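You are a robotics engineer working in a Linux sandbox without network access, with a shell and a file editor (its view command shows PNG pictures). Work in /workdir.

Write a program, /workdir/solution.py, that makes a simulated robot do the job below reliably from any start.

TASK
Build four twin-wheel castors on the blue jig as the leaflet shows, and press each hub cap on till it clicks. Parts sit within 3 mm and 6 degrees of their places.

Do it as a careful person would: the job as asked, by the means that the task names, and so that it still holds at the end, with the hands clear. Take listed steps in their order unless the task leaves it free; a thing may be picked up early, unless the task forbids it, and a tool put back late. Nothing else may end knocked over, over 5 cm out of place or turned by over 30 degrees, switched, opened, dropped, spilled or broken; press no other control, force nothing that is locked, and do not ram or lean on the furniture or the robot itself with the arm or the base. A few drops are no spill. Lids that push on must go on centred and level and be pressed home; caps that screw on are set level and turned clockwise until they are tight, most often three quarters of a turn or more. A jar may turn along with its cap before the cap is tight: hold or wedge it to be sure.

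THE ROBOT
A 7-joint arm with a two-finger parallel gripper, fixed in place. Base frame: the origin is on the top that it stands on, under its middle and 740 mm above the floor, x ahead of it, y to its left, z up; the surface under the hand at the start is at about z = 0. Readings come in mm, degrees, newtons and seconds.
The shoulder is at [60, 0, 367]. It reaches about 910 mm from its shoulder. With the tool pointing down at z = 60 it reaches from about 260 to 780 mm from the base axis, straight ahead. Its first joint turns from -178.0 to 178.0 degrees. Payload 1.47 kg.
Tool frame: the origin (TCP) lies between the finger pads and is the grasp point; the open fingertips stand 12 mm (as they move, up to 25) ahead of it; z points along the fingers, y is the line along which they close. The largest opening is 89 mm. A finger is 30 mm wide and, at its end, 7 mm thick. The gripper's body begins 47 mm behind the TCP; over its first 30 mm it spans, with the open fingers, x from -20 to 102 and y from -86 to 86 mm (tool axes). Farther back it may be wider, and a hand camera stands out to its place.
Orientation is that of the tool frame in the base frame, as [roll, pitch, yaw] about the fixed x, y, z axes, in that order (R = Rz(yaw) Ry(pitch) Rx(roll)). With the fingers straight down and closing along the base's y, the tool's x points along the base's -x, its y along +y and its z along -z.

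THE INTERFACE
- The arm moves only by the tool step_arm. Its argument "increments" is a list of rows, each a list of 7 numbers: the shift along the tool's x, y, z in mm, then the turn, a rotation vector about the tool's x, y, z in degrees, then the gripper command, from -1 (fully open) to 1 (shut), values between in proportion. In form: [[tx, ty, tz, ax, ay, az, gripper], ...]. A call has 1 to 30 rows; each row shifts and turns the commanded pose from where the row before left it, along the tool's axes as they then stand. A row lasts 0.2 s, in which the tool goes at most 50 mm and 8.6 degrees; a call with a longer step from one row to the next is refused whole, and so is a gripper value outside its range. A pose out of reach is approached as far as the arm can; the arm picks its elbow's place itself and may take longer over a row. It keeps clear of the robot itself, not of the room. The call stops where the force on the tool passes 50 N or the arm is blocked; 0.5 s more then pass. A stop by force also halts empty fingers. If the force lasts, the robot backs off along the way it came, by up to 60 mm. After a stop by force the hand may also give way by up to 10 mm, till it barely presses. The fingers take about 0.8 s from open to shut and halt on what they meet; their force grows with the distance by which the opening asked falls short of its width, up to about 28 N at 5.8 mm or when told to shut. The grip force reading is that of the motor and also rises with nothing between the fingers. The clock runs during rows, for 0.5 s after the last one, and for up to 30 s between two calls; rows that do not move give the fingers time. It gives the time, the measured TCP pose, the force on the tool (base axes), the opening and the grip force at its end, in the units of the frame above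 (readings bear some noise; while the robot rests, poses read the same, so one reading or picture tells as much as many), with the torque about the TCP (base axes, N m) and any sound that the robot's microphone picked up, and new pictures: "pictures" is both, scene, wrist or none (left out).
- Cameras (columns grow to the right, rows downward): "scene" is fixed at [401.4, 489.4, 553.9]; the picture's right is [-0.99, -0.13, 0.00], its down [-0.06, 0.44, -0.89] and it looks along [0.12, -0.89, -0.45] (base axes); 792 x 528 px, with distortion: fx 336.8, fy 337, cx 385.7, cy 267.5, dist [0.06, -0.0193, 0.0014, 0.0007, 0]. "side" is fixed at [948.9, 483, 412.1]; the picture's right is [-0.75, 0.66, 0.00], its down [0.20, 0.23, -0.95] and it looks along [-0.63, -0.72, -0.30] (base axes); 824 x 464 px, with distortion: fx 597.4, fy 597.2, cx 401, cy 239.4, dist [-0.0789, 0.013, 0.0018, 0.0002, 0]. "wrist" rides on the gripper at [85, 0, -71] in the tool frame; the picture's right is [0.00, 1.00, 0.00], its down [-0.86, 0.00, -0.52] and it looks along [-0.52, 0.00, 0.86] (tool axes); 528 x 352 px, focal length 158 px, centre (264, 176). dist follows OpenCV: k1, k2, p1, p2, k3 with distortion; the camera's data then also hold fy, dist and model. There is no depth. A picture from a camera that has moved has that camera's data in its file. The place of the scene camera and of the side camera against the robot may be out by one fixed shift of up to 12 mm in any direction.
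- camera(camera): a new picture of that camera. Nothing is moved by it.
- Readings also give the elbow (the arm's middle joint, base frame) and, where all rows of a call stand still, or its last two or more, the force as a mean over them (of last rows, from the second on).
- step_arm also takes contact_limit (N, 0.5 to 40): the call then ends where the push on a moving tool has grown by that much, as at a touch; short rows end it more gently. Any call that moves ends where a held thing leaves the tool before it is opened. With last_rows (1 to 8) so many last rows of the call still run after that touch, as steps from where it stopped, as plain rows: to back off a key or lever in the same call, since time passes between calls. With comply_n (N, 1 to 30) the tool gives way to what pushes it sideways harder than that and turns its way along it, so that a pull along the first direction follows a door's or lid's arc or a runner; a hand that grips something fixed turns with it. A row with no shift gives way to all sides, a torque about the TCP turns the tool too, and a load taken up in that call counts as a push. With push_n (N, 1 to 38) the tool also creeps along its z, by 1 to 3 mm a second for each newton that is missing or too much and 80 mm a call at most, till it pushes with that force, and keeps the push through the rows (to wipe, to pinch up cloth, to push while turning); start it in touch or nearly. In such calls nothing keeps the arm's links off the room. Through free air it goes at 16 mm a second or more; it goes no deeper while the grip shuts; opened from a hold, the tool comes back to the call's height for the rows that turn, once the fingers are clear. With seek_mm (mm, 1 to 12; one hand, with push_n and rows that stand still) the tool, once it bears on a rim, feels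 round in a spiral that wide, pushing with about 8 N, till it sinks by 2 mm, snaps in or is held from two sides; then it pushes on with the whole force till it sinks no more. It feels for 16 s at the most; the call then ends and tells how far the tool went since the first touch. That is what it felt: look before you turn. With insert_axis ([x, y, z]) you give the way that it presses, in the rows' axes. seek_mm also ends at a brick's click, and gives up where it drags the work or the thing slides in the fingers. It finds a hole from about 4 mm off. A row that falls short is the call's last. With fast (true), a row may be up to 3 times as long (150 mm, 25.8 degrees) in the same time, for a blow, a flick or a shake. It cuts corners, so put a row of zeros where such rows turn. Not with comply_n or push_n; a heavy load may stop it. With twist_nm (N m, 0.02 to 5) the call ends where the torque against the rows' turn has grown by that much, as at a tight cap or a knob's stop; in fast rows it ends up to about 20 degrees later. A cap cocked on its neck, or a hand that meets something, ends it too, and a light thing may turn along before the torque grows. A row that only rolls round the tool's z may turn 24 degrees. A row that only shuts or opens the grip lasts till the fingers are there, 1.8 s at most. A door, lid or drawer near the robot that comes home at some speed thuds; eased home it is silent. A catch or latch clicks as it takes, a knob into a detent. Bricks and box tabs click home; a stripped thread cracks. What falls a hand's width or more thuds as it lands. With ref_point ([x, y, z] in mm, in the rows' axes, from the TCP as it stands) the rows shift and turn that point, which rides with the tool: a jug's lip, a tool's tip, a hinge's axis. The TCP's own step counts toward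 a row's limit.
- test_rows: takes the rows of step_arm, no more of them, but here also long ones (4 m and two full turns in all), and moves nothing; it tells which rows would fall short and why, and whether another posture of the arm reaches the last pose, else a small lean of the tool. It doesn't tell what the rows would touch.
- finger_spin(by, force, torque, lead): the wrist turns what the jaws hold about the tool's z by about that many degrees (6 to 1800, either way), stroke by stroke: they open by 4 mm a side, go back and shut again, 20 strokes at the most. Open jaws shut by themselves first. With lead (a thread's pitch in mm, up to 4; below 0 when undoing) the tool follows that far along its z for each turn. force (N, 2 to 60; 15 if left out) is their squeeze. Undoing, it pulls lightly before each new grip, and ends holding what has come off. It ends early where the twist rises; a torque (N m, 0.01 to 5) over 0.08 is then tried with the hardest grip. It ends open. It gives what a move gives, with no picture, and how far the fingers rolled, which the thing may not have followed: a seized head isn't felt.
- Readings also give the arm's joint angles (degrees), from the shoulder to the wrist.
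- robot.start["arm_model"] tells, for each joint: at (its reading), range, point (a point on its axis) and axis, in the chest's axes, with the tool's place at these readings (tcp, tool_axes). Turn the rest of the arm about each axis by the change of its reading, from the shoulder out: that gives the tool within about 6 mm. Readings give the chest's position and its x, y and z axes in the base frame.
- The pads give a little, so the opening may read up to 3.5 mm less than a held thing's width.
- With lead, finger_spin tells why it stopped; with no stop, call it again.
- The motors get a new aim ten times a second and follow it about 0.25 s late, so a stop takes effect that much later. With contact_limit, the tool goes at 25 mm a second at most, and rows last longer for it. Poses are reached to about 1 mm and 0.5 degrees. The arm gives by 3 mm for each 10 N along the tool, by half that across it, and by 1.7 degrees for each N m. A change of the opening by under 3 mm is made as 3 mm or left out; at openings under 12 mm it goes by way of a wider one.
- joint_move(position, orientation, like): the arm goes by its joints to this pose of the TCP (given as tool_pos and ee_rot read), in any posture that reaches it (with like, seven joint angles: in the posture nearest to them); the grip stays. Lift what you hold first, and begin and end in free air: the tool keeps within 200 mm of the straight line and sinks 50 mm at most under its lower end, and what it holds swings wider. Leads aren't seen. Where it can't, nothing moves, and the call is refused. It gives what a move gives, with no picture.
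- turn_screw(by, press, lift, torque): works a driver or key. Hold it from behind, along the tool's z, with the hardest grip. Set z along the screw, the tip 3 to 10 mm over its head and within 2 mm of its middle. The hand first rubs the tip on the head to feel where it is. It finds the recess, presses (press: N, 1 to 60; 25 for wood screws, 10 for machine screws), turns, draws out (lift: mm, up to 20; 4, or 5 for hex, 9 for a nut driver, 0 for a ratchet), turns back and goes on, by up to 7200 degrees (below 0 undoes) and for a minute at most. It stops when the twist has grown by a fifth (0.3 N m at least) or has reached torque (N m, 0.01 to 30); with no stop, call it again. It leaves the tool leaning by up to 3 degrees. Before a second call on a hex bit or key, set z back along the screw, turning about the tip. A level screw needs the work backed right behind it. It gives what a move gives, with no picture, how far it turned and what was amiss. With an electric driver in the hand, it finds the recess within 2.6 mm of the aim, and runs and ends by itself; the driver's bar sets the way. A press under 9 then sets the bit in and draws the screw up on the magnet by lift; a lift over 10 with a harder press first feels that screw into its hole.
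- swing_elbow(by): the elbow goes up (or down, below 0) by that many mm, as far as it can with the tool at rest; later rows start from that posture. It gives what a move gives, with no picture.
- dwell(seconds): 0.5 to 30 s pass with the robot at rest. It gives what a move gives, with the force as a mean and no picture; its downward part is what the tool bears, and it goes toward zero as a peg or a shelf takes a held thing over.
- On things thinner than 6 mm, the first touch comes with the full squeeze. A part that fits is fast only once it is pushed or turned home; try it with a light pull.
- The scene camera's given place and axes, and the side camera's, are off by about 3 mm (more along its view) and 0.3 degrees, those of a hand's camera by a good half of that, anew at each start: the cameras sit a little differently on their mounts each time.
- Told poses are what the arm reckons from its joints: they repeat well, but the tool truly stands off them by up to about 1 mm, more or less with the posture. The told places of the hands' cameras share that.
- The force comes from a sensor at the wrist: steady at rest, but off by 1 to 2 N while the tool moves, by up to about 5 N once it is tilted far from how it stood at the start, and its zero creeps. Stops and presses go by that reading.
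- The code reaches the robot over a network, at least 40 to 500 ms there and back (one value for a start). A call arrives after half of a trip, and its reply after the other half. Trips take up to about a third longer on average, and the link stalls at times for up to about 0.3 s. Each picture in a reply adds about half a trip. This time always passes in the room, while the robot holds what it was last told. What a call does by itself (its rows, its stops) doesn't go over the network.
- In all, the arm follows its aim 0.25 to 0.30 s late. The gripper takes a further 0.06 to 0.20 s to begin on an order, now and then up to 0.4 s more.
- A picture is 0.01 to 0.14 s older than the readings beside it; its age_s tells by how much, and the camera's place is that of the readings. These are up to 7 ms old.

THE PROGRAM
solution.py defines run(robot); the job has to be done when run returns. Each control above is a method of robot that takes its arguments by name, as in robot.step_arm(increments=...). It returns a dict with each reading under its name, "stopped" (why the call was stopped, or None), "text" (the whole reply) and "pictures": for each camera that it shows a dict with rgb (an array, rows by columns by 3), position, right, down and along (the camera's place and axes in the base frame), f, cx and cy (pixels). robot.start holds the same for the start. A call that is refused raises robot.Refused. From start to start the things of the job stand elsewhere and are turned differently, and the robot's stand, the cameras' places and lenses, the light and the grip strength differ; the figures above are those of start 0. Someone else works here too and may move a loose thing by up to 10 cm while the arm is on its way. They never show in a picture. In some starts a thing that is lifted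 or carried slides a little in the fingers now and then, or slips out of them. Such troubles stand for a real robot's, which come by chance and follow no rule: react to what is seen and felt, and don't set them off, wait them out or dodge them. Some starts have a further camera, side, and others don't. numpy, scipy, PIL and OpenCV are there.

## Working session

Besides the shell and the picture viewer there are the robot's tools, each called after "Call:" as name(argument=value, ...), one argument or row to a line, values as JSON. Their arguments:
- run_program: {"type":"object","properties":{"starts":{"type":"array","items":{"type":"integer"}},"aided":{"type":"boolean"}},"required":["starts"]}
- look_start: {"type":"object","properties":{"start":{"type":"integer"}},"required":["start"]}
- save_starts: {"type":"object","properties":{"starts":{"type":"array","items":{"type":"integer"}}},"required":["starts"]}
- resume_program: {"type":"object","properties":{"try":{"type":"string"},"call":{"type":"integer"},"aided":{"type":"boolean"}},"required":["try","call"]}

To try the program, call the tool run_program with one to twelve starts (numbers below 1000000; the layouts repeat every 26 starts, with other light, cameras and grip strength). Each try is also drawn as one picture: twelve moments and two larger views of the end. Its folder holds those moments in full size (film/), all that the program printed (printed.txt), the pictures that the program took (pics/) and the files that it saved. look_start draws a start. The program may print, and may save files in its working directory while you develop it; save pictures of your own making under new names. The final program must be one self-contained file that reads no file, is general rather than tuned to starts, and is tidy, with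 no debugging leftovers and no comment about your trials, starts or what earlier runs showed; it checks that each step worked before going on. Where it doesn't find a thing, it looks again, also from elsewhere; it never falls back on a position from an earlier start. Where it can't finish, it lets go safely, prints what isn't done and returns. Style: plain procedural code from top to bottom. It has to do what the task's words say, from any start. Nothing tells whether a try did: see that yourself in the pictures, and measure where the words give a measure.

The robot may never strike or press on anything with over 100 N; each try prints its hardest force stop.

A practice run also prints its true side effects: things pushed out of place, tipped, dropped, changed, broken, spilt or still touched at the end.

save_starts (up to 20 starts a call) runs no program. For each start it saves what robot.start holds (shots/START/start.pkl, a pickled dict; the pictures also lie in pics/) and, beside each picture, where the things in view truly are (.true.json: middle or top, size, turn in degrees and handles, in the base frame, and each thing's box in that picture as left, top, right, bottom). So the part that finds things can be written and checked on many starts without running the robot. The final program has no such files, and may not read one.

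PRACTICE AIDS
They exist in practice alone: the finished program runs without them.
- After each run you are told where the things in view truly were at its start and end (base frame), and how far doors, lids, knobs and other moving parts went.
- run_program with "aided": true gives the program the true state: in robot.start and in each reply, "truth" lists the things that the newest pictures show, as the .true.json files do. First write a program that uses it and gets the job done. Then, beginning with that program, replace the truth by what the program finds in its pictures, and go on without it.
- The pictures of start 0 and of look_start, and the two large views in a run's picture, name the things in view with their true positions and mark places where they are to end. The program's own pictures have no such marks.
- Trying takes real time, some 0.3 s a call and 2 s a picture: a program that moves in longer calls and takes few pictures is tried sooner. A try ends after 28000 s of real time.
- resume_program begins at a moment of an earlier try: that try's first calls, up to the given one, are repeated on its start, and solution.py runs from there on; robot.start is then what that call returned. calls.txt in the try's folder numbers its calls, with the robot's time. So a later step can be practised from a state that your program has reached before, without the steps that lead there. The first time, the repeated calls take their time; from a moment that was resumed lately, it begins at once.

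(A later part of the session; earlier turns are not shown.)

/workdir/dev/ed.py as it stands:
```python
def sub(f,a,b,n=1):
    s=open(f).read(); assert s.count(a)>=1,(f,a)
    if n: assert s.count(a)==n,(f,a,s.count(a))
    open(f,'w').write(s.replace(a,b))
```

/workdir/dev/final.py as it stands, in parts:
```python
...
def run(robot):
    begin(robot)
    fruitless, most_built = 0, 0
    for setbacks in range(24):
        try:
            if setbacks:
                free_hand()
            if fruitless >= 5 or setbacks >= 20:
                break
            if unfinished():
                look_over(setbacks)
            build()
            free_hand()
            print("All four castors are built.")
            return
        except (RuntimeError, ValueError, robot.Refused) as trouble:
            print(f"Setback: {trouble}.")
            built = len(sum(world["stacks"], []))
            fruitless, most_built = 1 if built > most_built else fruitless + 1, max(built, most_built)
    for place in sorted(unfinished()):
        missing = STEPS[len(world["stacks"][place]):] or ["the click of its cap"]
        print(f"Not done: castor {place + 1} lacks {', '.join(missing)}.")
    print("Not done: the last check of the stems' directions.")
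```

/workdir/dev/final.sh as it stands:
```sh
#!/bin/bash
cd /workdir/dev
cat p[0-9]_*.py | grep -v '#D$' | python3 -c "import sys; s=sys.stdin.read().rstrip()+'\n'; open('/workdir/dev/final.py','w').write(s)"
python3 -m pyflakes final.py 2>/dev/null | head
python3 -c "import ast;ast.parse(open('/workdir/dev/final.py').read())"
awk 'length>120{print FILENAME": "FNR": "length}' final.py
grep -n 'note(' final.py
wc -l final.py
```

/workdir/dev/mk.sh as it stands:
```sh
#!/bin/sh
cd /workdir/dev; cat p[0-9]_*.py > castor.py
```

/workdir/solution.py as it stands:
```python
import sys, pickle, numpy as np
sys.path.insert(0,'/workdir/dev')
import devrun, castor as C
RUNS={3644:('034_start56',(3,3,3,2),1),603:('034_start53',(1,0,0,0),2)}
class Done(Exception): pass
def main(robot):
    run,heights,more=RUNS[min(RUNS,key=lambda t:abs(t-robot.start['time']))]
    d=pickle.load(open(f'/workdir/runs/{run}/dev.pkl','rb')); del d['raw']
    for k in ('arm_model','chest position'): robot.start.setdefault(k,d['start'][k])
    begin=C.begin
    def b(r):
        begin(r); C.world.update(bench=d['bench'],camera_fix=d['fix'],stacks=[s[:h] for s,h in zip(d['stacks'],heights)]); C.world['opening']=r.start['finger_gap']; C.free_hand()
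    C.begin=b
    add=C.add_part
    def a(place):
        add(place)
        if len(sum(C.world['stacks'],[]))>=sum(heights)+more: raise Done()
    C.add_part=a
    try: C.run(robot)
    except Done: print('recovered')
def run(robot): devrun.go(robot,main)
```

```bash
cd /workdir/runs; cut -c1-170 035_start53/log.txt | head -20; echo; cut -c1-170 036_start56/log.txt; cd ../dev; ./final.sh; python -m pyflakes final.py; grep -n -i 'trial\|start [0-9]\|debug\|earlier\|TODO' final.py
```

```text
 745.5 v14 insp cap 0.48 -> cap 0.54 tilt 34.0 [140. 376.  10.]
 780.2 v17 insp pin 0.44 -> pin 0.45 tilt 99.0 [  87. -333.   17.]
 805.7 v20 insp pin 0.31 -> pin 0.45 tilt 99.0 [-75.  28.  33.]
 805.7 v20 STOCK lacking [0, 0, 0, 0] fix [0.4 1.8 1.5]
 805.7 v20 STRAYS [('pin', np.float64(0.45))]
 805.7 v20 STAGE pin [454. 132.  38.] 99 cost 71.2 [149. -25. -42.] [430. 403.   3.] 15 [ -2.  -2. -35.]
 816.4 v21 track pin 0.34 [-0.7 -0.6  0.2] [0.2 0.5 0. ] | true-est [2.5, -0.8, -1.9]
 825.6 v21 grip pin 8.1 27.6 [-0.3  1.   3. ]
REFUSED joint it found no way there; nothing moved
 842.6 v21 down [ 0.7 -0.   1.2]
 875.4 v24 insp pin 0 -> pin 0.58 tilt 0.0 [-260.  224.   30.]
 875.4 v24 PLAN 1 pin [432. 406.  -0.] cost 13.4 [-2. -0.  0.] [-3.  0.  0.] 45
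 887.3 v25 track pin 0.54 [-0.  -0.1 -0. ] [-0. -0.  0.] | true-est [-0.6, 0.2, 0.0]
 896.2 v25 grip pin 8.1 27.8 [-0.4  0.3  0.1]
 902.8 v26 held pin [0.53 0.55] [-0.1 -0.2  0. ] [ 1.5 -0.2 -1.7] [ 0.1 -1.   0. ] [ 0.1 -1.4  0. ]  | true-est [0.2, 0.3, -0.6]
 912.9 v26 feel [0.6 0.3 1.2] [-0.2 -0.3  0.6]
 916.6 v27 held pin [0.55 0.53] [ 0.8 -0.2  0. ] [ 1.1 -0.2  0. ] [ 0.  -0.5  0. ] [ 0.  -0.8  0. ]  | true-est [-0.5, -0.3, 1.0]
 920.0 v27 pocket [0.23 0.1 ] 0.58
 923.9 v27 tap [0.73 0.08 2.5 ] F [-1.9 -0.6  5.3] c [ 3.  3. -0.]
 928.7 v27 tap [ 0.32 -0.04  1.2 ] F [0.1 0.3 0.1] c [-17. -69.   0.]

3775.6 v14 insp body 0.29 -> body 0.61 tilt 81.0 [ 22. 266.  32.]
3775.6 v14 STOCK lacking [0, 0, 0, 0] fix [-0.9 -1.   0.1]
3775.6 v14 STAGE wheel [293. 480.   9.] 0 cost 19.1 [11.  0.  0.] [241. 590.   0.] 0 [ 2. -0. -0.]
3794.0 v15 track wheel 0.78 [ 0.6  0.6 -0. ] [ 0. -0. -0.] | true-est [0.6, -1.9, 0.3]
3802.7 v15 grip wheel 49.3 27.6 [ 0.2 -0.1  0.1]
3814.6 v15 down [0.7 1.2 0.6]
3840.1 v18 insp wheel 0 -> wheel 0.82 tilt 0.0 [-39. 420.   8.]
3840.1 v18 TIP [308. 444.  31.] [11. 27. 28. 11. 27. 27. 51. 67. 67. 51. 67. 68.] 3
3889.3 v21 insp body 0.61 -> body 0.69 tilt 0.0 [ 34. 293.  18.]
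3889.3 v21 PLAN 3 body [315. 463.   9.] cost 18.7 [34. -0. -0.] [81. -0. -0.] 120
3903.9 v22 track body 0.69 [ 0.4  0.5 -0. ] [-0.  -0.   0.4] | true-est [0.6, -1.0, 0.0]
3912.9 v22 grip body 45.1 28.0 [0.  0.  0.2]
3921.1 v23 held body [0.43 0.47] [-0.5  0.2  0. ] [ 0.4  0.2 -1.5] [ 0.   0.3 -1. ] [ 0.1 -2.4 -0.5]  | true-est [-0.7, -0.2, 0.8]
3932.0 v23 thread body [-0.2  0.2  0.3] [-0.1  0.1  1. ] True 
3935.5 v24 check 2 -> 3 [ 0. -8. -8. 59. 27.] [-0.4  1.7] -0.7 | true-est [-0.3, 0.2, 0.4]
1652 final.py
python3.13: No module named pyflakes
```

```bash
cd /workdir/dev; python - <<'E'
from ed import sub
sub('p6_work.py','if fruitless >= 5 or','if fruitless >= 7 or')
E
./mk.sh; ./final.sh; python - <<'E'
import ast,re,collections,builtins
s=open('/workdir/dev/final.py').read(); t=ast.parse(s)
top=[n.name for n in t.body if isinstance(n,ast.FunctionDef)]+[x.id for n in t.body if isinstance(n,ast.Assign) for tg in n.targets for x in ast.walk(tg) if isinstance(x,ast.Name)]
loads=collections.Counter(x.id for x in ast.walk(t) if isinstance(x,ast.Name) and isinstance(x.ctx,ast.Load))
print('unused',[n for n in top if not loads[n]],'dups',[n for n,c in collections.Counter(top).items() if c>1])
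for f in t.body:
    if isinstance(f,ast.FunctionDef):
        st={x.id for x in ast.walk(f) if isinstance(x,ast.Name) and isinstance(x.ctx,ast.Store)}|{a.arg for a in ast.walk(f) if isinstance(a,ast.arg)}|{x.name for x in ast.walk(f) if isinstance(x,(ast.FunctionDef,ast.ExceptHandler)) and x is not f}
        ld={x.id for x in ast.walk(f) if isinstance(x,ast.Name) and isinstance(x.ctx,ast.Load)}
        u=st-ld-{'_',None}; m=ld-st-set(top)-set(dir(builtins))-{'np','cv2','itertools','Rotation'}
        if u or m: print(f.name,'unused',u,'undefined',m)
E
cp final.py ../solution.py; cp final.py bak/final_037.py; cp p*.py bak/c7/; rm -f ../runs/033*/dev.pkl; md5sum ../solution.py
```

```text
1652 final.py
unused ['wrapped', 'run'] dups []
2b02ad5af0fc6e9022f319c736f59718  ../solution.py
```

Call:
run_program(
  starts=[100,101,102,104,105,106,108,110,111,113,114,117],
)

```text
start 100: the program ran to its end; ended at 1995 s after 1378 calls; force stops 0; side effects: none; picture: runs/037_start100/film.png
truly, at the start (base frame, mm): axle pin middle [148.0, 521.0, 39.0], turned -47.0 degrees; orange wheel middle [131.0, 364.0, 14.0], turned -98.0 degrees; orange wheel middle [265.0, 325.0, 17.0], turned -90.0 degrees; castor body middle [345.0, 305.0, 18.0], turned 86.0 degrees; axle pin middle [185.0, -155.0, 39.0], turned -90.0 degrees; orange wheel middle [185.0, 15.0, 17.0], turned -90.0 degrees; orange wheel middle [265.0, 15.0, 17.0], turned -90.0 degrees; castor body middle [362.0, 14.0, 18.0], turned -90.0 degrees; axle pin middle [265.0, 469.0, 39.0], turned -75.0 degrees; orange wheel middle [167.0, 451.0, 17.0], turned -32.0 degrees; orange wheel middle [265.0, 407.0, 17.0], turned -90.0 degrees; castor body middle [353.0, 444.0, 18.0],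 turned -92.0 degrees; axle pin middle [286.0, -121.0, 39.0], turned -176.0 degrees; orange wheel middle [185.0, -67.0, 17.0], turned -90.0 degrees; orange wheel middle [265.0, -67.0, 17.0], turned -90.0 degrees; castor body middle [362.0, -74.0, 18.0], turned -90.0 degrees
truly, at the end (base frame, mm): axle pin middle [326.0, 217.0, 51.0], turned -77.0 degrees; orange wheel middle [234.0, 124.0, 33.0], turned -70.0 degrees; orange wheel middle [235.0, 216.0, 33.0], turned -90.0 degrees; castor body middle [218.0, 217.0, 50.0], turned 90.0 degrees; axle pin middle [326.0, 125.0, 51.0], turned -14.0 degrees; orange wheel middle [235.0, 124.0, 66.0], turned -71.0 degrees; orange wheel middle [327.0, 125.0, 33.0], turned -90.0 degrees; castor body middle [218.0, 124.0, 50.0], turned 91.0 degrees; axle pin middle [234.0, 216.0, 51.0], turned -90.0 degrees; orange wheel middle [234.0, 216.0, 66.0], turned -91.0 degrees; orange wheel middle [325.0, 217.0, 33.0], turned -103.0 degrees; castor body middle [342.0, 216.0, 50.0], turned -90.0 degrees; axle pin middle [234.0, 124.0, 51.0], turned -120.0 degrees; orange wheel middle [325.0, 217.0, 66.0], turned -62.0 degrees; orange wheel middle [327.0, 125.0, 66.0], turned -59.0 degrees; castor body middle [343.0, 124.0, 50.0], turned -92.0 degrees
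y (stopped in row 1: the arm was blocked (arm near the robot's body); the commanded pose is now the measured one).
Setback: the arm stopped early (stopped in row 1: the arm was blocked (arm near the robot's body); the commanded pose is now the measured one).
Setback: the arm stopped early (stopped in row 1: the arm was blocked (arm near the robot's body); the commanded pose is now the measured one).
Setback: the arm stopped early (stopped in row 1: the arm was blocked (arm near the robot's body); the commanded pose is now the measured one).
Setback: the arm stopped early (stopped in row 1: the arm was blocked (arm near the robot's body); the commanded pose is now the measured one).
Setback: the arm stopped early (stopped in row 1: the arm was blocked (arm near the robot's body); the commanded pose is now the measured one).
Setback: the arm stopped early (stopped in row 1: the arm was blocked (arm near the robot's body); the commanded pose is now the measured one).
Setback: the arm stopped early (stopped in row 1: the arm was blocked (arm near the robot's body); the commanded pose is now the measured one).
Setback: the arm stopped early (stopped in row 1: the arm was blocked (arm near the robot's body); the commanded pose is now the measured one).
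Setback: the arm stopped early (stopped in row 1: the arm was blocked (arm near the robot's body); the commanded pose is now the measured one).
Setback: the arm stopped early (stopped in row 1: the arm was blocked (arm near the robot's body); the commanded pose is now the measured one).
Setback: the arm stopped early (stopped in row 1: the arm was blocked (arm near the robot's body); the commanded pose is now the measured one).
Setback: the arm stopped early (stopped in row 1: the arm was blocked (arm near the robot's body); the commanded pose is now the measured one).
Setback: the arm stopped early (stopped in row 1: the arm was blocked (arm near the robot's body); the commanded pose is now the measured one).
Setback: the arm stopped early (stopped in row 1: the arm was blocked (arm near the robot's body); the commanded pose is now the measured one).
Setback: the arm stopped early (stopped in row 1: the arm was blocked (arm near the robot's body); the commanded pose is now the measured one).
Setback: the arm stopped early (stopped in row 1: the arm was blocked (arm near the robot's body); the commanded pose is now the measured one).
Not done: castor 4 lacks cap.
Not done: the last check of the stems' directions.

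start 101: the program ran to its end; ended at 1580 s after 962 calls; force stops 0; side effects: none; picture: runs/037_start101/film.png
truly, at the start (base frame, mm): axle pin middle [762.0, 344.0, 8.0], turned -35.0 degrees; orange wheel middle [491.0, 378.0, 8.0], turned -111.0 degrees; orange wheel middle [571.0, 175.0, 17.0], turned 134.0 degrees; castor body middle [627.0, 115.0, 18.0], turned -135.0 degrees; axle pin middle [183.0, -243.0, 8.0], turned -40.0 degrees; orange wheel middle [272.0, 73.0, 17.0], turned 170.0 degrees; orange wheel middle [339.0, -35.0, 17.0], turned -135.0 degrees; castor body middle [407.0, -105.0, 18.0], turned -135.0 degrees; axle pin middle [642.0, 307.0, 39.0], turned -150.0 degrees; orange wheel middle [614.0, 382.0, 17.0], turned -89.0 degrees; orange wheel middle [617.0, 242.0, 17.0], turned -135.0 degrees; castor body middle [689.0, 177.0, 18.0], turned -135.0 degrees; axle pin middle [205.0, -141.0, 39.0], turned -135.0 degrees; orange wheel middle [225.0, -37.0, 17.0], turned -135.0 degrees; orange wheel middle [281.0, -93.0, 17.0], turned -135.0 degrees; castor body middle [342.0, -167.0, 18.0], turned -2.0 degrees
truly, at the end (base frame, mm): axle pin middle [525.0, 64.0, 51.0], turned 61.0 degrees; orange wheel middle [460.0, 128.0, 66.0], turned -81.0 degrees; orange wheel middle [460.0, 128.0, 33.0], turned 150.0 degrees; castor body middle [450.0, 140.0, 50.0], turned 44.0 degrees; axle pin middle [460.0, -2.0, 51.0], turned 68.0 degrees; orange wheel middle [395.0, 63.0, 66.0], turned -160.0 degrees; orange wheel middle [395.0, 62.0, 33.0], turned -122.0 degrees; castor body middle [384.0, 75.0, 50.0], turned 44.0 degrees; axle pin middle [460.0, 128.0, 51.0], turned -164.0 degrees; orange wheel middle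 [525.0, 64.0, 66.0], turned -164.0 degrees; orange wheel middle [525.0, 64.0, 33.0], turned -150.0 degrees; castor body middle [536.0, 52.0, 50.0], turned -135.0 degrees; axle pin middle [395.0, 63.0, 51.0], turned -75.0 degrees; orange wheel middle [460.0, -2.0, 66.0], turned -133.0 degrees; orange wheel middle [460.0, -1.0, 33.0], turned -103.0 degrees; castor body middle [471.0, -13.0, 50.0], turned -135.0 degrees
All four castors are built.

start 102: the program ran to its end; ended at 1675 s after 962 calls; force stops 0; side effects: none; picture: runs/037_start102/film.png
truly, at the start (base frame, mm): axle pin middle [203.0, 443.0, 39.0], turned -53.0 degrees; orange wheel middle [157.0, 365.0, 17.0], turned 106.0 degrees; orange wheel middle [334.0, 502.0, 17.0], turned 158.0 degrees; castor body middle [362.0, 324.0, 18.0], turned -90.0 degrees; axle pin middle [185.0, -155.0, 39.0], turned -90.0 degrees; orange wheel middle [198.0, 21.0, 17.0], turned -2.0 degrees; orange wheel middle [265.0, 15.0, 17.0], turned -90.0 degrees; castor body middle [387.0, 21.0, 18.0], turned -151.0 degrees; axle pin middle [211.0, 583.0, 8.0], turned -163.0 degrees; orange wheel middle [142.0, 441.0, 17.0], turned -101.0 degrees; orange wheel middle [135.0, 538.0, 15.0], turned -117.0 degrees; castor body middle [384.0, 408.0, 18.0], turned 45.0 degrees; axle pin middle [245.0, -155.0, 39.0], turned -90.0 degrees; orange wheel middle [185.0, -67.0, 17.0], turned -90.0 degrees; orange wheel middle [265.0, -67.0, 17.0], turned -90.0 degrees; castor body middle [362.0, -74.0, 18.0], turned -90.0 degrees
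truly, at the end (base frame, mm): axle pin middle [234.0, 216.0, 51.0], turned -81.0 degrees; orange wheel middle [234.0, 215.0, 33.0], turned 76.0 degrees; orange wheel middle [326.0, 216.0, 66.0], turned 114.0 degrees; castor body middle [219.0, 217.0, 50.0], turned 90.0 degrees; axle pin middle [326.0, 124.0, 51.0], turned -14.0 degrees; orange wheel middle [326.0, 217.0, 33.0], turned 31.0 degrees; orange wheel middle [325.0, 124.0, 33.0], turned -62.0 degrees; castor body middle [218.0, 125.0, 50.0], turned 90.0 degrees; axle pin middle [326.0, 217.0, 51.0], turned 71.0 degrees; orange wheel middle [235.0, 216.0, 66.0], turned -162.0 degrees; orange wheel middle [234.0, 124.0, 33.0], turned -73.0 degrees; castor body middle [342.0, 216.0, 50.0], turned -90.0 degrees; axle pin middle [234.0, 124.0, 51.0], turned -13.0 degrees; orange wheel middle [326.0, 124.0, 66.0], turned -59.0 degrees; orange wheel middle [234.0, 124.0, 66.0], turned -59.0 degrees; castor body middle [341.0, 123.0, 50.0], turned -90.0 degrees
Setback: the arm stopped early (short of its aim).
All four castors are built.

start 104: the program ran to its end; ended at 1492 s after 904 calls; force stops 0; side effects: none; picture: runs/037_start104/film.png
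truly, at the start (base frame, mm): axle pin middle [660.0, -199.0, 39.0], turned 86.0 degrees; orange wheel middle [471.0, -19.0, 8.0], turned -176.0 degrees; orange wheel middle [525.0, -265.0, 17.0], turned 180.0 degrees; castor body middle [524.0, -362.0, 18.0], turned -180.0 degrees; axle pin middle [45.0, -185.0, 39.0], turned 180.0 degrees; orange wheel middle [275.0, -128.0, 14.0], turned -176.0 degrees; orange wheel middle [232.0, -224.0, 17.0], turned 139.0 degrees; castor body middle [214.0, -362.0, 18.0], turned -180.0 degrees; axle pin middle [736.0, -174.0, 39.0], turned -100.0 degrees; orange wheel middle [630.0, -122.0, 13.0], turned -56.0 degrees; orange wheel middle [639.0, -260.0, 17.0], turned 103.0 degrees; castor body middle [612.0, -362.0, 18.0], turned -180.0 degrees; axle pin middle [45.0, -245.0, 39.0], turned 180.0 degrees; orange wheel middle [133.0, -185.0, 17.0], turned 180.0 degrees; orange wheel middle [133.0, -265.0, 17.0], turned 180.0 degrees; castor body middle [126.0, -362.0, 18.0], turned -180.0 degrees
truly, at the end (base frame, mm): axle pin middle [417.0, -234.0, 51.0], turned 69.0 degrees; orange wheel middle [417.0, -234.0, 66.0], turned 98.0 degrees; orange wheel middle [417.0, -327.0, 33.0], turned 165.0 degrees; castor body middle [418.0, -219.0, 50.0], turned -1.0 degrees; axle pin middle [325.0, -326.0, 51.0], turned -134.0 degrees; orange wheel middle [323.0, -235.0, 33.0], turned -130.0 degrees; orange wheel middle [325.0, -326.0, 33.0], turned 153.0 degrees; castor body middle [325.0, -219.0, 50.0], turned -1.0 degrees; axle pin middle [417.0, -326.0, 51.0], turned -130.0 degrees; orange wheel middle [417.0, -234.0, 33.0], turned 3.0 degrees; orange wheel middle [417.0, -327.0, 66.0], turned 45.0 degrees; castor body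 middle [416.0, -342.0, 50.0], turned -179.0 degrees; axle pin middle [324.0, -235.0, 51.0], turned -135.0 degrees; orange wheel middle [325.0, -326.0, 66.0], turned 178.0 degrees; orange wheel middle [324.0, -235.0, 66.0], turned 178.0 degrees; castor body middle [324.0, -342.0, 50.0], turned -179.0 degrees
Setback: the body is no longer where it was.
All four castors are built.

start 105: the program ran to its end; ended at 2101 s after 1306 calls; force stops 0; side effects: none; picture: runs/037_start105/film.png
truly, at the start (base frame, mm): axle pin middle [607.0, 354.0, 39.0], turned -151.0 degrees; orange wheel middle [479.0, 274.0, 17.0], turned -57.0 degrees; orange wheel middle [559.0, 184.0, 17.0], turned -135.0 degrees; castor body middle [627.0, 115.0, 18.0], turned -135.0 degrees; axle pin middle [163.0, -99.0, 39.0], turned -135.0 degrees; orange wheel middle [238.0, 124.0, 8.0], turned 67.0 degrees; orange wheel middle [339.0, -35.0, 17.0], turned -135.0 degrees; castor body middle [420.0, -126.0, 18.0], turned -62.0 degrees; axle pin middle [614.0, 410.0, 39.0], turned 44.0 degrees; orange wheel middle [560.0, 298.0, 17.0], turned -135.0 degrees; orange wheel middle [711.0, 144.0, 17.0], turned -59.0 degrees; castor body middle [738.0, 239.0, 18.0], turned 45.0 degrees; axle pin middle [255.0, -154.0, 39.0], turned -122.0 degrees; orange wheel middle [225.0, -37.0, 17.0], turned -135.0 degrees; orange wheel middle [281.0, -93.0, 17.0], turned -135.0 degrees; castor body middle [345.0, -167.0, 18.0], turned -135.0 degrees
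truly, at the end (base frame, mm): axle pin middle [460.0, 128.0, 51.0], turned -162.0 degrees; orange wheel middle [460.0, 128.0, 66.0], turned -11.0 degrees; orange wheel middle [460.0, 127.0, 33.0], turned -134.0 degrees; castor body middle [450.0, 140.0, 50.0], turned 45.0 degrees; axle pin middle [460.0, -1.0, 51.0], turned -122.0 degrees; orange wheel middle [395.0, 63.0, 66.0], turned 66.0 degrees; orange wheel middle [395.0, 62.0, 33.0], turned -120.0 degrees; castor body middle [384.0, 74.0, 50.0], turned 45.0 degrees; axle pin middle [525.0, 64.0, 51.0], turned 29.0 degrees; orange wheel middle [525.0, 64.0, 66.0], turned 164.0 degrees; orange wheel middle [525.0, 64.0, 33.0], turned -40.0 degrees; castor body middle [536.0, 52.0, 50.0], turned -134.0 degrees; axle pin middle [395.0, 63.0, 51.0], turned -66.0 degrees; orange wheel middle [460.0, -1.0, 66.0], turned -136.0 degrees; orange wheel middle [460.0, -1.0, 33.0], turned -106.0 degrees; castor body middle [471.0, -13.0, 50.0], turned -135.0 degrees
Setback: the arm stopped early (stopped in row 2: the held thing left the tool; the commanded pose is now the measured one).
Setback: the body is no longer where it was.
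Setback: no clear way.
All four castors are built.

start 106: the program ran to its end; ended at 1817 s after 1115 calls; force stops 0; side effects: none; picture: runs/037_start106/film.png
truly, at the start (base frame, mm): axle pin middle [724.0, -91.0, 8.0], turned -9.0 degrees; orange wheel middle [510.0, 7.0, 8.0], turned 167.0 degrees; orange wheel middle [525.0, -265.0, 17.0], turned 180.0 degrees; castor body middle [524.0, -362.0, 18.0], turned -180.0 degrees; axle pin middle [45.0, -185.0, 39.0], turned 180.0 degrees; orange wheel middle [254.0, -136.0, 15.0], turned -25.0 degrees; orange wheel middle [215.0, -265.0, 17.0], turned 180.0 degrees; castor body middle [221.0, -368.0, 18.0], turned 158.0 degrees; axle pin middle [736.0, -210.0, 39.0], turned 155.0 degrees; orange wheel middle [659.0, -125.0, 13.0], turned -166.0 degrees; orange wheel middle [610.0, -233.0, 17.0], turned -10.0 degrees; castor body middle [615.0, -328.0, 18.0], turned 108.0 degrees; axle pin middle [45.0, -245.0, 39.0], turned 180.0 degrees; orange wheel middle [133.0, -185.0, 17.0], turned 180.0 degrees; orange wheel middle [133.0, -265.0, 17.0], turned 180.0 degrees; castor body middle [106.0, -377.0, 18.0], turned 10.0 degrees
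truly, at the end (base frame, mm): axle pin middle [416.0, -326.0, 51.0], turned 92.0 degrees; orange wheel middle [416.0, -326.0, 66.0], turned 75.0 degrees; orange wheel middle [416.0, -326.0, 33.0], turned 166.0 degrees; castor body middle [417.0, -218.0, 50.0], turned 1.0 degrees; axle pin middle [324.0, -326.0, 51.0], turned -135.0 degrees; orange wheel middle [324.0, -235.0, 33.0], turned 5.0 degrees; orange wheel middle [323.0, -326.0, 33.0], turned -166.0 degrees; castor body middle [325.0, -219.0, 50.0], turned 0.0 degrees; axle pin middle [416.0, -234.0, 51.0], turned 137.0 degrees; orange wheel middle [416.0, -234.0, 33.0], turned -107.0 degrees; orange wheel middle [416.0, -234.0, 66.0], turned -55.0 degrees; castor body middle [416.0, -342.0, 50.0], turned 179.0 degrees; axle pin middle [324.0, -235.0, 51.0], turned -133.0 degrees; orange wheel middle [324.0, -326.0, 66.0], turned -163.0 degrees; orange wheel middle [324.0, -235.0, 66.0], turned 180.0 degrees; castor body middle [323.0, -342.0, 50.0], turned 179.0 degrees
Setback: the wheel is no longer where it was.
Setback: the arm stopped early (short of its aim).
All four castors are built.

start 108: the program ran to its end; ended at 1756 s after 1080 calls; force stops 0; side effects: none; picture: runs/037_start108/film.png
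truly, at the start (base frame, mm): axle pin middle [167.0, 538.0, 39.0], turned -163.0 degrees; orange wheel middle [185.0, 325.0, 17.0], turned -90.0 degrees; orange wheel middle [293.0, 481.0, 17.0], turned -177.0 degrees; castor body middle [362.0, 324.0, 18.0], turned -90.0 degrees; axle pin middle [185.0, -155.0, 39.0], turned -90.0 degrees; orange wheel middle [196.0, 36.0, 17.0], turned -103.0 degrees; orange wheel middle [265.0, 15.0, 17.0], turned -90.0 degrees; castor body middle [375.0, 17.0, 18.0], turned 100.0 degrees; axle pin middle [322.0, 582.0, 8.0], turned -164.0 degrees; orange wheel middle [176.0, 418.0, 17.0], turned -135.0 degrees; orange wheel middle [276.0, 342.0, 17.0], turned 33.0 degrees; castor body middle [362.0, 412.0, 18.0], turned -90.0 degrees; axle pin middle [269.0, -161.0, 39.0], turned 60.0 degrees; orange wheel middle [185.0, -67.0, 17.0], turned -90.0 degrees; orange wheel middle [265.0, -67.0, 17.0], turned -90.0 degrees; castor body middle [362.0, -74.0, 18.0], turned -90.0 degrees
truly, at the end (base frame, mm): axle pin middle [234.0, 216.0, 51.0], turned 171.0 degrees; orange wheel middle [234.0, 215.0, 33.0], turned -116.0 degrees; orange wheel middle [326.0, 216.0, 66.0], turned 125.0 degrees; castor body middle [218.0, 216.0, 50.0], turned 91.0 degrees; axle pin middle [234.0, 124.0, 51.0], turned -18.0 degrees; orange wheel middle [233.0, 124.0, 33.0], turned -104.0 degrees; orange wheel middle [326.0, 124.0, 33.0], turned -59.0 degrees; castor body middle [218.0, 126.0, 50.0], turned 87.0 degrees; axle pin middle [326.0, 216.0, 51.0], turned -121.0 degrees; orange wheel middle [234.0, 216.0, 66.0], turned 167.0 degrees; orange wheel middle [325.0, 217.0, 33.0], turned 49.0 degrees; castor body middle [341.0, 215.0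, 50.0], turned -93.0 degrees; axle pin middle [327.0, 124.0, 51.0], turned 136.0 degrees; orange wheel middle [327.0, 124.0, 66.0], turned -56.0 degrees; orange wheel middle [234.0, 124.0, 66.0], turned -58.0 degrees; castor body middle [343.0, 124.0, 50.0], turned -90.0 degrees
Setback: the cap is no longer where it was.
All four castors are built.

start 110: the program ran to its end; ended at 1316 s after 857 calls; force stops 0; side effects: none; picture: runs/037_start110/film.png
truly, at the start (base frame, mm): axle pin middle [211.0, 335.0, 39.0], turned 99.0 degrees; orange wheel middle [185.0, 125.0, 17.0], turned -90.0 degrees; orange wheel middle [312.0, 322.0, 17.0], turned 114.0 degrees; castor body middle [362.0, 124.0, 18.0], turned -90.0 degrees; axle pin middle [185.0, -355.0, 39.0], turned -90.0 degrees; orange wheel middle [132.0, -157.0, 15.0], turned -178.0 degrees; orange wheel middle [265.0, -185.0, 17.0], turned -90.0 degrees; castor body middle [359.0, -193.0, 18.0], turned 155.0 degrees; axle pin middle [152.0, 334.0, 39.0], turned 114.0 degrees; orange wheel middle [145.0, 244.0, 17.0], turned -155.0 degrees; orange wheel middle [265.0, 207.0, 17.0], turned -90.0 degrees; castor body middle [362.0, 212.0, 18.0], turned -90.0 degrees; axle pin middle [245.0, -355.0, 39.0], turned -90.0 degrees; orange wheel middle [185.0, -267.0, 17.0], turned -90.0 degrees; orange wheel middle [265.0, -267.0, 17.0], turned -90.0 degrees; castor body middle [362.0, -274.0, 18.0], turned -90.0 degrees
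truly, at the end (base frame, mm): axle pin middle [234.0, 16.0, 51.0], turned 39.0 degrees; orange wheel middle [234.0, 16.0, 33.0], turned -90.0 degrees; orange wheel middle [326.0, -75.0, 66.0], turned 40.0 degrees; castor body middle [218.0, 17.0, 50.0], turned 89.0 degrees; axle pin middle [326.0, -75.0, 51.0], turned -28.0 degrees; orange wheel middle [327.0, 17.0, 66.0], turned -164.0 degrees; orange wheel middle [234.0, -76.0, 33.0], turned -73.0 degrees; castor body middle [218.0, -76.0, 50.0], turned 91.0 degrees; axle pin middle [326.0, 17.0, 51.0], turned 46.0 degrees; orange wheel middle [234.0, 16.0, 66.0], turned 130.0 degrees; orange wheel middle [326.0, 17.0, 33.0], turned -118.0 degrees; castor body middle [343.0, 15.0, 50.0], turned -91.0 degrees; axle pin middle [234.0, -76.0, 51.0], turned -60.0 degrees; orange wheel middle [234.0, -76.0, 66.0], turned -43.0 degrees; orange wheel middle [325.0, -75.0, 33.0], turned -60.0 degrees; castor body middle [342.0, -76.0, 50.0], turned -90.0 degrees
All four castors are built.

start 111: the program ran to its end; ended at 2024 s after 1373 calls; force stops 0; side effects: none; picture: runs/037_start111/film.png
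truly, at the start (base frame, mm): axle pin middle [541.0, 121.0, 39.0], turned -169.0 degrees; orange wheel middle [295.0, 163.0, 8.0], turned -58.0 degrees; orange wheel middle [417.0, 42.0, 17.0], turned -135.0 degrees; castor body middle [485.0, -27.0, 18.0], turned -135.0 degrees; axle pin middle [21.0, -240.0, 39.0], turned -135.0 degrees; orange wheel middle [163.0, -53.0, 17.0], turned -135.0 degrees; orange wheel middle [181.0, -133.0, 17.0], turned -59.0 degrees; castor body middle [302.0, -245.0, 18.0], turned -139.0 degrees; axle pin middle [477.0, 254.0, 39.0], turned -42.0 degrees; orange wheel middle [419.0, 157.0, 17.0], turned -135.0 degrees; orange wheel middle [475.0, 100.0, 17.0], turned -135.0 degrees; castor body middle [562.0, 38.0, 18.0], turned -55.0 degrees; axle pin middle [64.0, -283.0, 39.0], turned -135.0 degrees; orange wheel middle [83.0, -178.0, 17.0], turned -135.0 degrees; orange wheel middle [140.0, -235.0, 17.0], turned -135.0 degrees; castor body middle [204.0, -316.0, 18.0], turned 52.0 degrees
truly, at the end (base frame, mm): axle pin middle [318.0, -12.0, 51.0], turned 176.0 degrees; orange wheel middle [318.0, -13.0, 66.0], turned -130.0 degrees; orange wheel middle [317.0, -12.0, 33.0], turned -134.0 degrees; castor body middle [307.0, 0.0, 50.0], turned 45.0 degrees; axle pin middle [318.0, -143.0, 51.0], turned -62.0 degrees; orange wheel middle [163.0, -53.0, 17.0], turned -135.0 degrees; orange wheel middle [252.0, -79.0, 33.0], turned -13.0 degrees; castor body middle [242.0, -67.0, 50.0], turned 46.0 degrees; axle pin middle [383.0, -77.0, 51.0], turned -90.0 degrees; orange wheel middle [318.0, -143.0, 66.0], turned 147.0 degrees; orange wheel middle [383.0, -77.0, 33.0], turned -166.0 degrees; castor body middle [394.0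, -88.0, 50.0], turned -135.0 degrees; axle pin middle [253.0, -78.0, 51.0], turned -58.0 degrees; orange wheel middle [253.0, -78.0, 66.0], turned -74.0 degrees; orange wheel middle [318.0, -142.0, 33.0], turned -79.0 degrees; castor body middle [329.0, -154.0, 50.0], turned -135.0 degrees
Setback: no wheel could be taken.
Setback: no wheel could be taken.
Setback: no wheel could be taken.
Setback: no wheel could be taken.
Setback: no wheel could be taken.
Setback: no wheel could be taken.
Setback: no wheel could be taken.
Not done: castor 1 lacks cap.
Not done: castor 2 lacks cap.
Not done: castor 3 lacks cap.
Not done: castor 4 lacks wheel, cap.
Not done: the last check of the stems' directions.

start 113: the program ran to its end; ended at 1820 s after 1357 calls; force stops 0; side effects: none; picture: runs/037_start113/film.png
truly, at the start (base frame, mm): axle pin middle [254.0, 237.0, 39.0], turned 38.0 degrees; orange wheel middle [166.0, 48.0, 17.0], turned -81.0 degrees; orange wheel middle [265.0, 25.0, 17.0], turned -90.0 degrees; castor body middle [406.0, -42.0, 18.0], turned 180.0 degrees; axle pin middle [185.0, -455.0, 39.0], turned -90.0 degrees; orange wheel middle [120.0, -249.0, 13.0], turned -146.0 degrees; orange wheel middle [278.0, -276.0, 17.0], turned 133.0 degrees; castor body middle [356.0, -272.0, 18.0], turned -174.0 degrees; axle pin middle [245.0, 195.0, 39.0], turned -90.0 degrees; orange wheel middle [173.0, 169.0, 17.0], turned -50.0 degrees; orange wheel middle [280.0, 128.0, 17.0], turned 167.0 degrees; castor body middle [381.0, 105.0, 18.0], turned 64.0 degrees; axle pin middle [288.0, -496.0, 39.0], turned 30.0 degrees; orange wheel middle [185.0, -367.0, 17.0], turned -90.0 degrees; orange wheel middle [265.0, -367.0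, 17.0], turned -90.0 degrees; castor body middle [362.0, -374.0, 18.0], turned -90.0 degrees
truly, at the end (base frame, mm): axle pin middle [326.0, -84.0, 51.0], turned -6.0 degrees; orange wheel middle [326.0, -83.0, 33.0], turned -112.0 degrees; orange wheel middle [234.0, -84.0, 33.0], turned -120.0 degrees; castor body middle [342.0, -176.0, 50.0], turned -90.0 degrees; axle pin middle [234.0, -176.0, 51.0], turned -57.0 degrees; orange wheel middle [234.0, -176.0, 33.0], turned 171.0 degrees; orange wheel middle [326.0, -175.0, 33.0], turned 147.0 degrees; castor body middle [219.0, -175.0, 50.0], turned 90.0 degrees; axle pin middle [234.0, -84.0, 51.0], turned -165.0 degrees; orange wheel middle [326.0, -84.0, 66.0], turned -79.0 degrees; orange wheel middle [235.0, -84.0, 66.0], turned 106.0 degrees; castor body middle [219.0, -83.0, 50.0], turned 90.0 degrees; axle pin middle [326.0, -176.0, 51.0], turned 61.0 degrees; orange wheel middle [326.0, -176.0, 66.0], turned -61.0 degrees; orange wheel middle [235.0, -176.0, 66.0], turned -54.0 degrees; castor body middle [342.0, -85.0, 50.0], turned -92.0 degrees
Setback: the arm stopped early (stopped in row 5: the held thing left the tool; the commanded pose is now the measured one).
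Setback: the pin is no longer where it was.
All four castors are built.

start 114: the program ran to its end; ended at 1419 s after 994 calls; force stops 0; side effects: none; picture: runs/037_start114/film.png
truly, at the start (base frame, mm): axle pin middle [772.0, 244.0, 39.0], turned -114.0 degrees; orange wheel middle [502.0, 240.0, 17.0], turned -135.0 degrees; orange wheel middle [559.0, 184.0, 17.0], turned -135.0 degrees; castor body middle [627.0, 115.0, 18.0], turned -135.0 degrees; axle pin middle [163.0, -99.0, 39.0], turned -135.0 degrees; orange wheel middle [283.0, 21.0, 17.0], turned -135.0 degrees; orange wheel middle [339.0, -35.0, 17.0], turned -135.0 degrees; castor body middle [407.0, -105.0, 18.0], turned -135.0 degrees; axle pin middle [579.0, 368.0, 39.0], turned 104.0 degrees; orange wheel middle [612.0, 439.0, 13.0], turned 62.0 degrees; orange wheel middle [617.0, 242.0, 17.0], turned -135.0 degrees; castor body middle [742.0, 179.0, 18.0], turned 132.0 degrees; axle pin middle [205.0, -141.0, 39.0], turned -135.0 degrees; orange wheel middle [225.0, -37.0, 17.0], turned -135.0 degrees; orange wheel middle [281.0, -93.0, 17.0], turned -135.0 degrees; castor body middle [358.0, -178.0, 18.0], turned -7.0 degrees
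truly, at the end (base frame, mm): axle pin middle [525.0, 63.0, 51.0], turned -116.0 degrees; orange wheel middle [525.0, 63.0, 33.0], turned -152.0 degrees; orange wheel middle [459.0, 128.0, 33.0], turned -131.0 degrees; castor body middle [449.0, 140.0, 50.0], turned 47.0 degrees; axle pin middle [460.0, -1.0, 51.0], turned -133.0 degrees; orange wheel middle [394.0, 64.0, 66.0], turned -90.0 degrees; orange wheel middle [460.0, -2.0, 33.0], turned -136.0 degrees; castor body middle [383.0, 75.0, 50.0], turned 45.0 degrees; axle pin middle [460.0, 128.0, 51.0], turned 90.0 degrees; orange wheel middle [394.0, 63.0, 33.0], turned 125.0 degrees; orange wheel middle [460.0, 128.0, 66.0], turned -107.0 degrees; castor body middle [535.0, 51.0, 50.0], turned -137.0 degrees; axle pin middle [394.0, 64.0, 51.0], turned -73.0 degrees; orange wheel middle [525.0, 63.0, 66.0], turned -75.0 degrees; orange wheel middle [460.0, -1.0, 66.0], turned -135.0 degrees; castor body middle [471.0, -13.0, 50.0], turned -135.0 degrees
All four castors are built.

start 117: the program ran to its end; ended at 1341 s after 968 calls; force stops 0; side effects: none; picture: runs/037_start117/film.png
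truly, at the start (base frame, mm): axle pin middle [220.0, -17.0, 39.0], turned -126.0 degrees; orange wheel middle [135.0, -177.0, 15.0], turned -31.0 degrees; orange wheel middle [295.0, -192.0, 17.0], turned 40.0 degrees; castor body middle [386.0, -175.0, 18.0], turned 23.0 degrees; axle pin middle [185.0, -655.0, 39.0], turned -90.0 degrees; orange wheel middle [125.0, -440.0, 13.0], turned -5.0 degrees; orange wheel middle [261.0, -460.0, 17.0], turned 85.0 degrees; castor body middle [362.0, -486.0, 18.0], turned -90.0 degrees; axle pin middle [238.0, 32.0, 39.0], turned 136.0 degrees; orange wheel middle [199.0, -90.0, 17.0], turned 177.0 degrees; orange wheel middle [303.0, 28.0, 17.0], turned 25.0 degrees; castor body middle [391.0, -62.0, 18.0], turned -27.0 degrees; axle pin middle [245.0, -655.0, 39.0], turned -90.0 degrees; orange wheel middle [185.0, -567.0, 17.0], turned -90.0 degrees; orange wheel middle [265.0, -567.0, 17.0], turned -90.0 degrees; castor body middle [362.0, -574.0, 18.0], turned -90.0 degrees
truly, at the end (base frame, mm): axle pin middle [234.0, -284.0, 51.0], turned 168.0 degrees; orange wheel middle [234.0, -285.0, 33.0], turned -40.0 degrees; orange wheel middle [326.0, -284.0, 33.0], turned 39.0 degrees; castor body middle [219.0, -284.0, 50.0], turned 91.0 degrees; axle pin middle [326.0, -376.0, 51.0], turned -73.0 degrees; orange wheel middle [234.0, -376.0, 33.0], turned -61.0 degrees; orange wheel middle [326.0, -376.0, 33.0], turned 86.0 degrees; castor body middle [218.0, -376.0, 50.0], turned 92.0 degrees; axle pin middle [326.0, -284.0, 51.0], turned 78.0 degrees; orange wheel middle [235.0, -285.0, 66.0], turned 147.0 degrees; orange wheel middle [326.0, -284.0, 66.0], turned -20.0 degrees; castor body middle [342.0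, -284.0, 50.0], turned -90.0 degrees; axle pin middle [234.0, -376.0, 51.0], turned -77.0 degrees; orange wheel middle [326.0, -376.0, 66.0], turned -60.0 degrees; orange wheel middle [234.0, -376.0, 66.0], turned -76.0 degrees; castor body middle [342.0, -377.0, 50.0], turned -90.0 degrees
Setback: the arm stopped early (stopped in row 3: the held thing left the tool; the commanded pose is now the measured one).
All four castors are built.
```

```bash
cd /workdir/runs; head -5 037_start100/printed.txt | cut -c1-200; wc -l 037_start100/printed.txt; ls 037_start100 037_start100/film; ls 037_start100/pics | tail -4; tail -75 037_start100/calls.txt | tr '\n' ';'; ls -d *start7 *start33 *start59 *start22 *start48 *start74
```

```text
Setback: the arm stopped early (stopped in row 6: the held thing left the tool; the commanded pose is now the measured one).
Setback: the arm stopped early (the held thing left the tool; the commanded pose is now the measured one).
Setback: no cap could be taken.
Setback: no cap could be taken.
Setback: the arm stopped early (stopped in row 6: the arm was blocked (arm near the robot's body); the commanded pose is now the measured one).
26 037_start100/printed.txt
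037_start100:
calls.txt
film
film.png
pics
printed.txt
solution.py

037_start100/film:
00_0s.png
01_47s.png
02_127s.png
03_181s.png
04_283s.png
05_440s.png
06_705s.png
07_915s.png
08_1128s.png
09_1318s.png
10_1622s.png
11_1995s.png
992_wrist.json
992_wrist.png
998_wrist.json
998_wrist.png
1303 1899.2 s joint_move;1304 1901.7 s joint_move;1305 1904.2 s joint_move;1306 1905.2 s step_arm;1307 1905.3 s camera;1308 1921.0 s joint_move;1309 1922.8 s joint_move;1310 1924.6 s joint_move;1311 1926.2 s joint_move;1312 1928.0 s joint_move;1313 1929.0 s step_arm;1314 1929.1 s camera;1315 1930.9 s joint_move;1316 1932.4 s joint_move;1317 1934.0 s joint_move;1318 1934.9 s step_arm;1319 1935.1 s camera;1320 1936.9 s joint_move;1321 1938.9 s step_arm;1322 1940.0 s step_arm;1323 1942.8 s step_arm;1324 1943.9 s step_arm;1325 1944.9 s step_arm;1326 1945.7 s step_arm;1327 1946.8 s step_arm;1328 1947.8 s step_arm;1329 1948.6 s step_arm;1330 1949.7 s step_arm;1331 1950.7 s step_arm;1332 1951.5 s step_arm;1333 1952.6 s step_arm;1334 1953.5 s step_arm;1335 1954.4 s step_arm;1336 1955.5 s step_arm;1337 1956.5 s step_arm;1338 1957.3 s step_arm;1339 1958.4 s step_arm;1340 1959.3 s step_arm;1341 1960.1 s step_arm;1342 1961.2 s step_arm;1343 1962.1 s step_arm;1344 1963.0 s step_arm;1345 1964.1 s step_arm;1346 1965.0 s step_arm;1347 1965.9 s step_arm;1348 1967.0 s step_arm;1349 1967.9 s step_arm;1350 1968.8 s step_arm;1351 1969.9 s step_arm;1352 1970.8 s step_arm;1353 1971.7 s step_arm;1354 1972.8 s step_arm;1355 1973.7 s step_arm;1356 1974.6 s step_arm;1357 1975.7 s step_arm;1358 1976.7 s step_arm;1359 1977.5 s step_arm;1360 1978.6 s step_arm;1361 1979.5 s step_arm;1362 1980.4 s step_arm;1363 1981.5 s step_arm;1364 1982.5 s step_arm;1365 1983.4 s step_arm;1366 1984.5 s step_arm;1367 1985.4 s step_arm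;1368 1986.3 s step_arm;1369 1987.4 s step_arm;1370 1988.3 s step_arm;1371 1989.2 s step_arm;1372 1990.3 s step_arm;1373 1991.3 s step_arm;1374 1992.1 s step_arm;1375 1993.2 s step_arm;1376 1994.2 s step_arm;1377 1995.0 s step_arm;011_start7
012_start22
014_start22
015_start22
016_start22
017_start22
018_start22
019_start22
020_start22
024_start33
033_start59ls: cannot access '*start48': No such file or directory
ls: cannot access '*start74': No such file or directory
```

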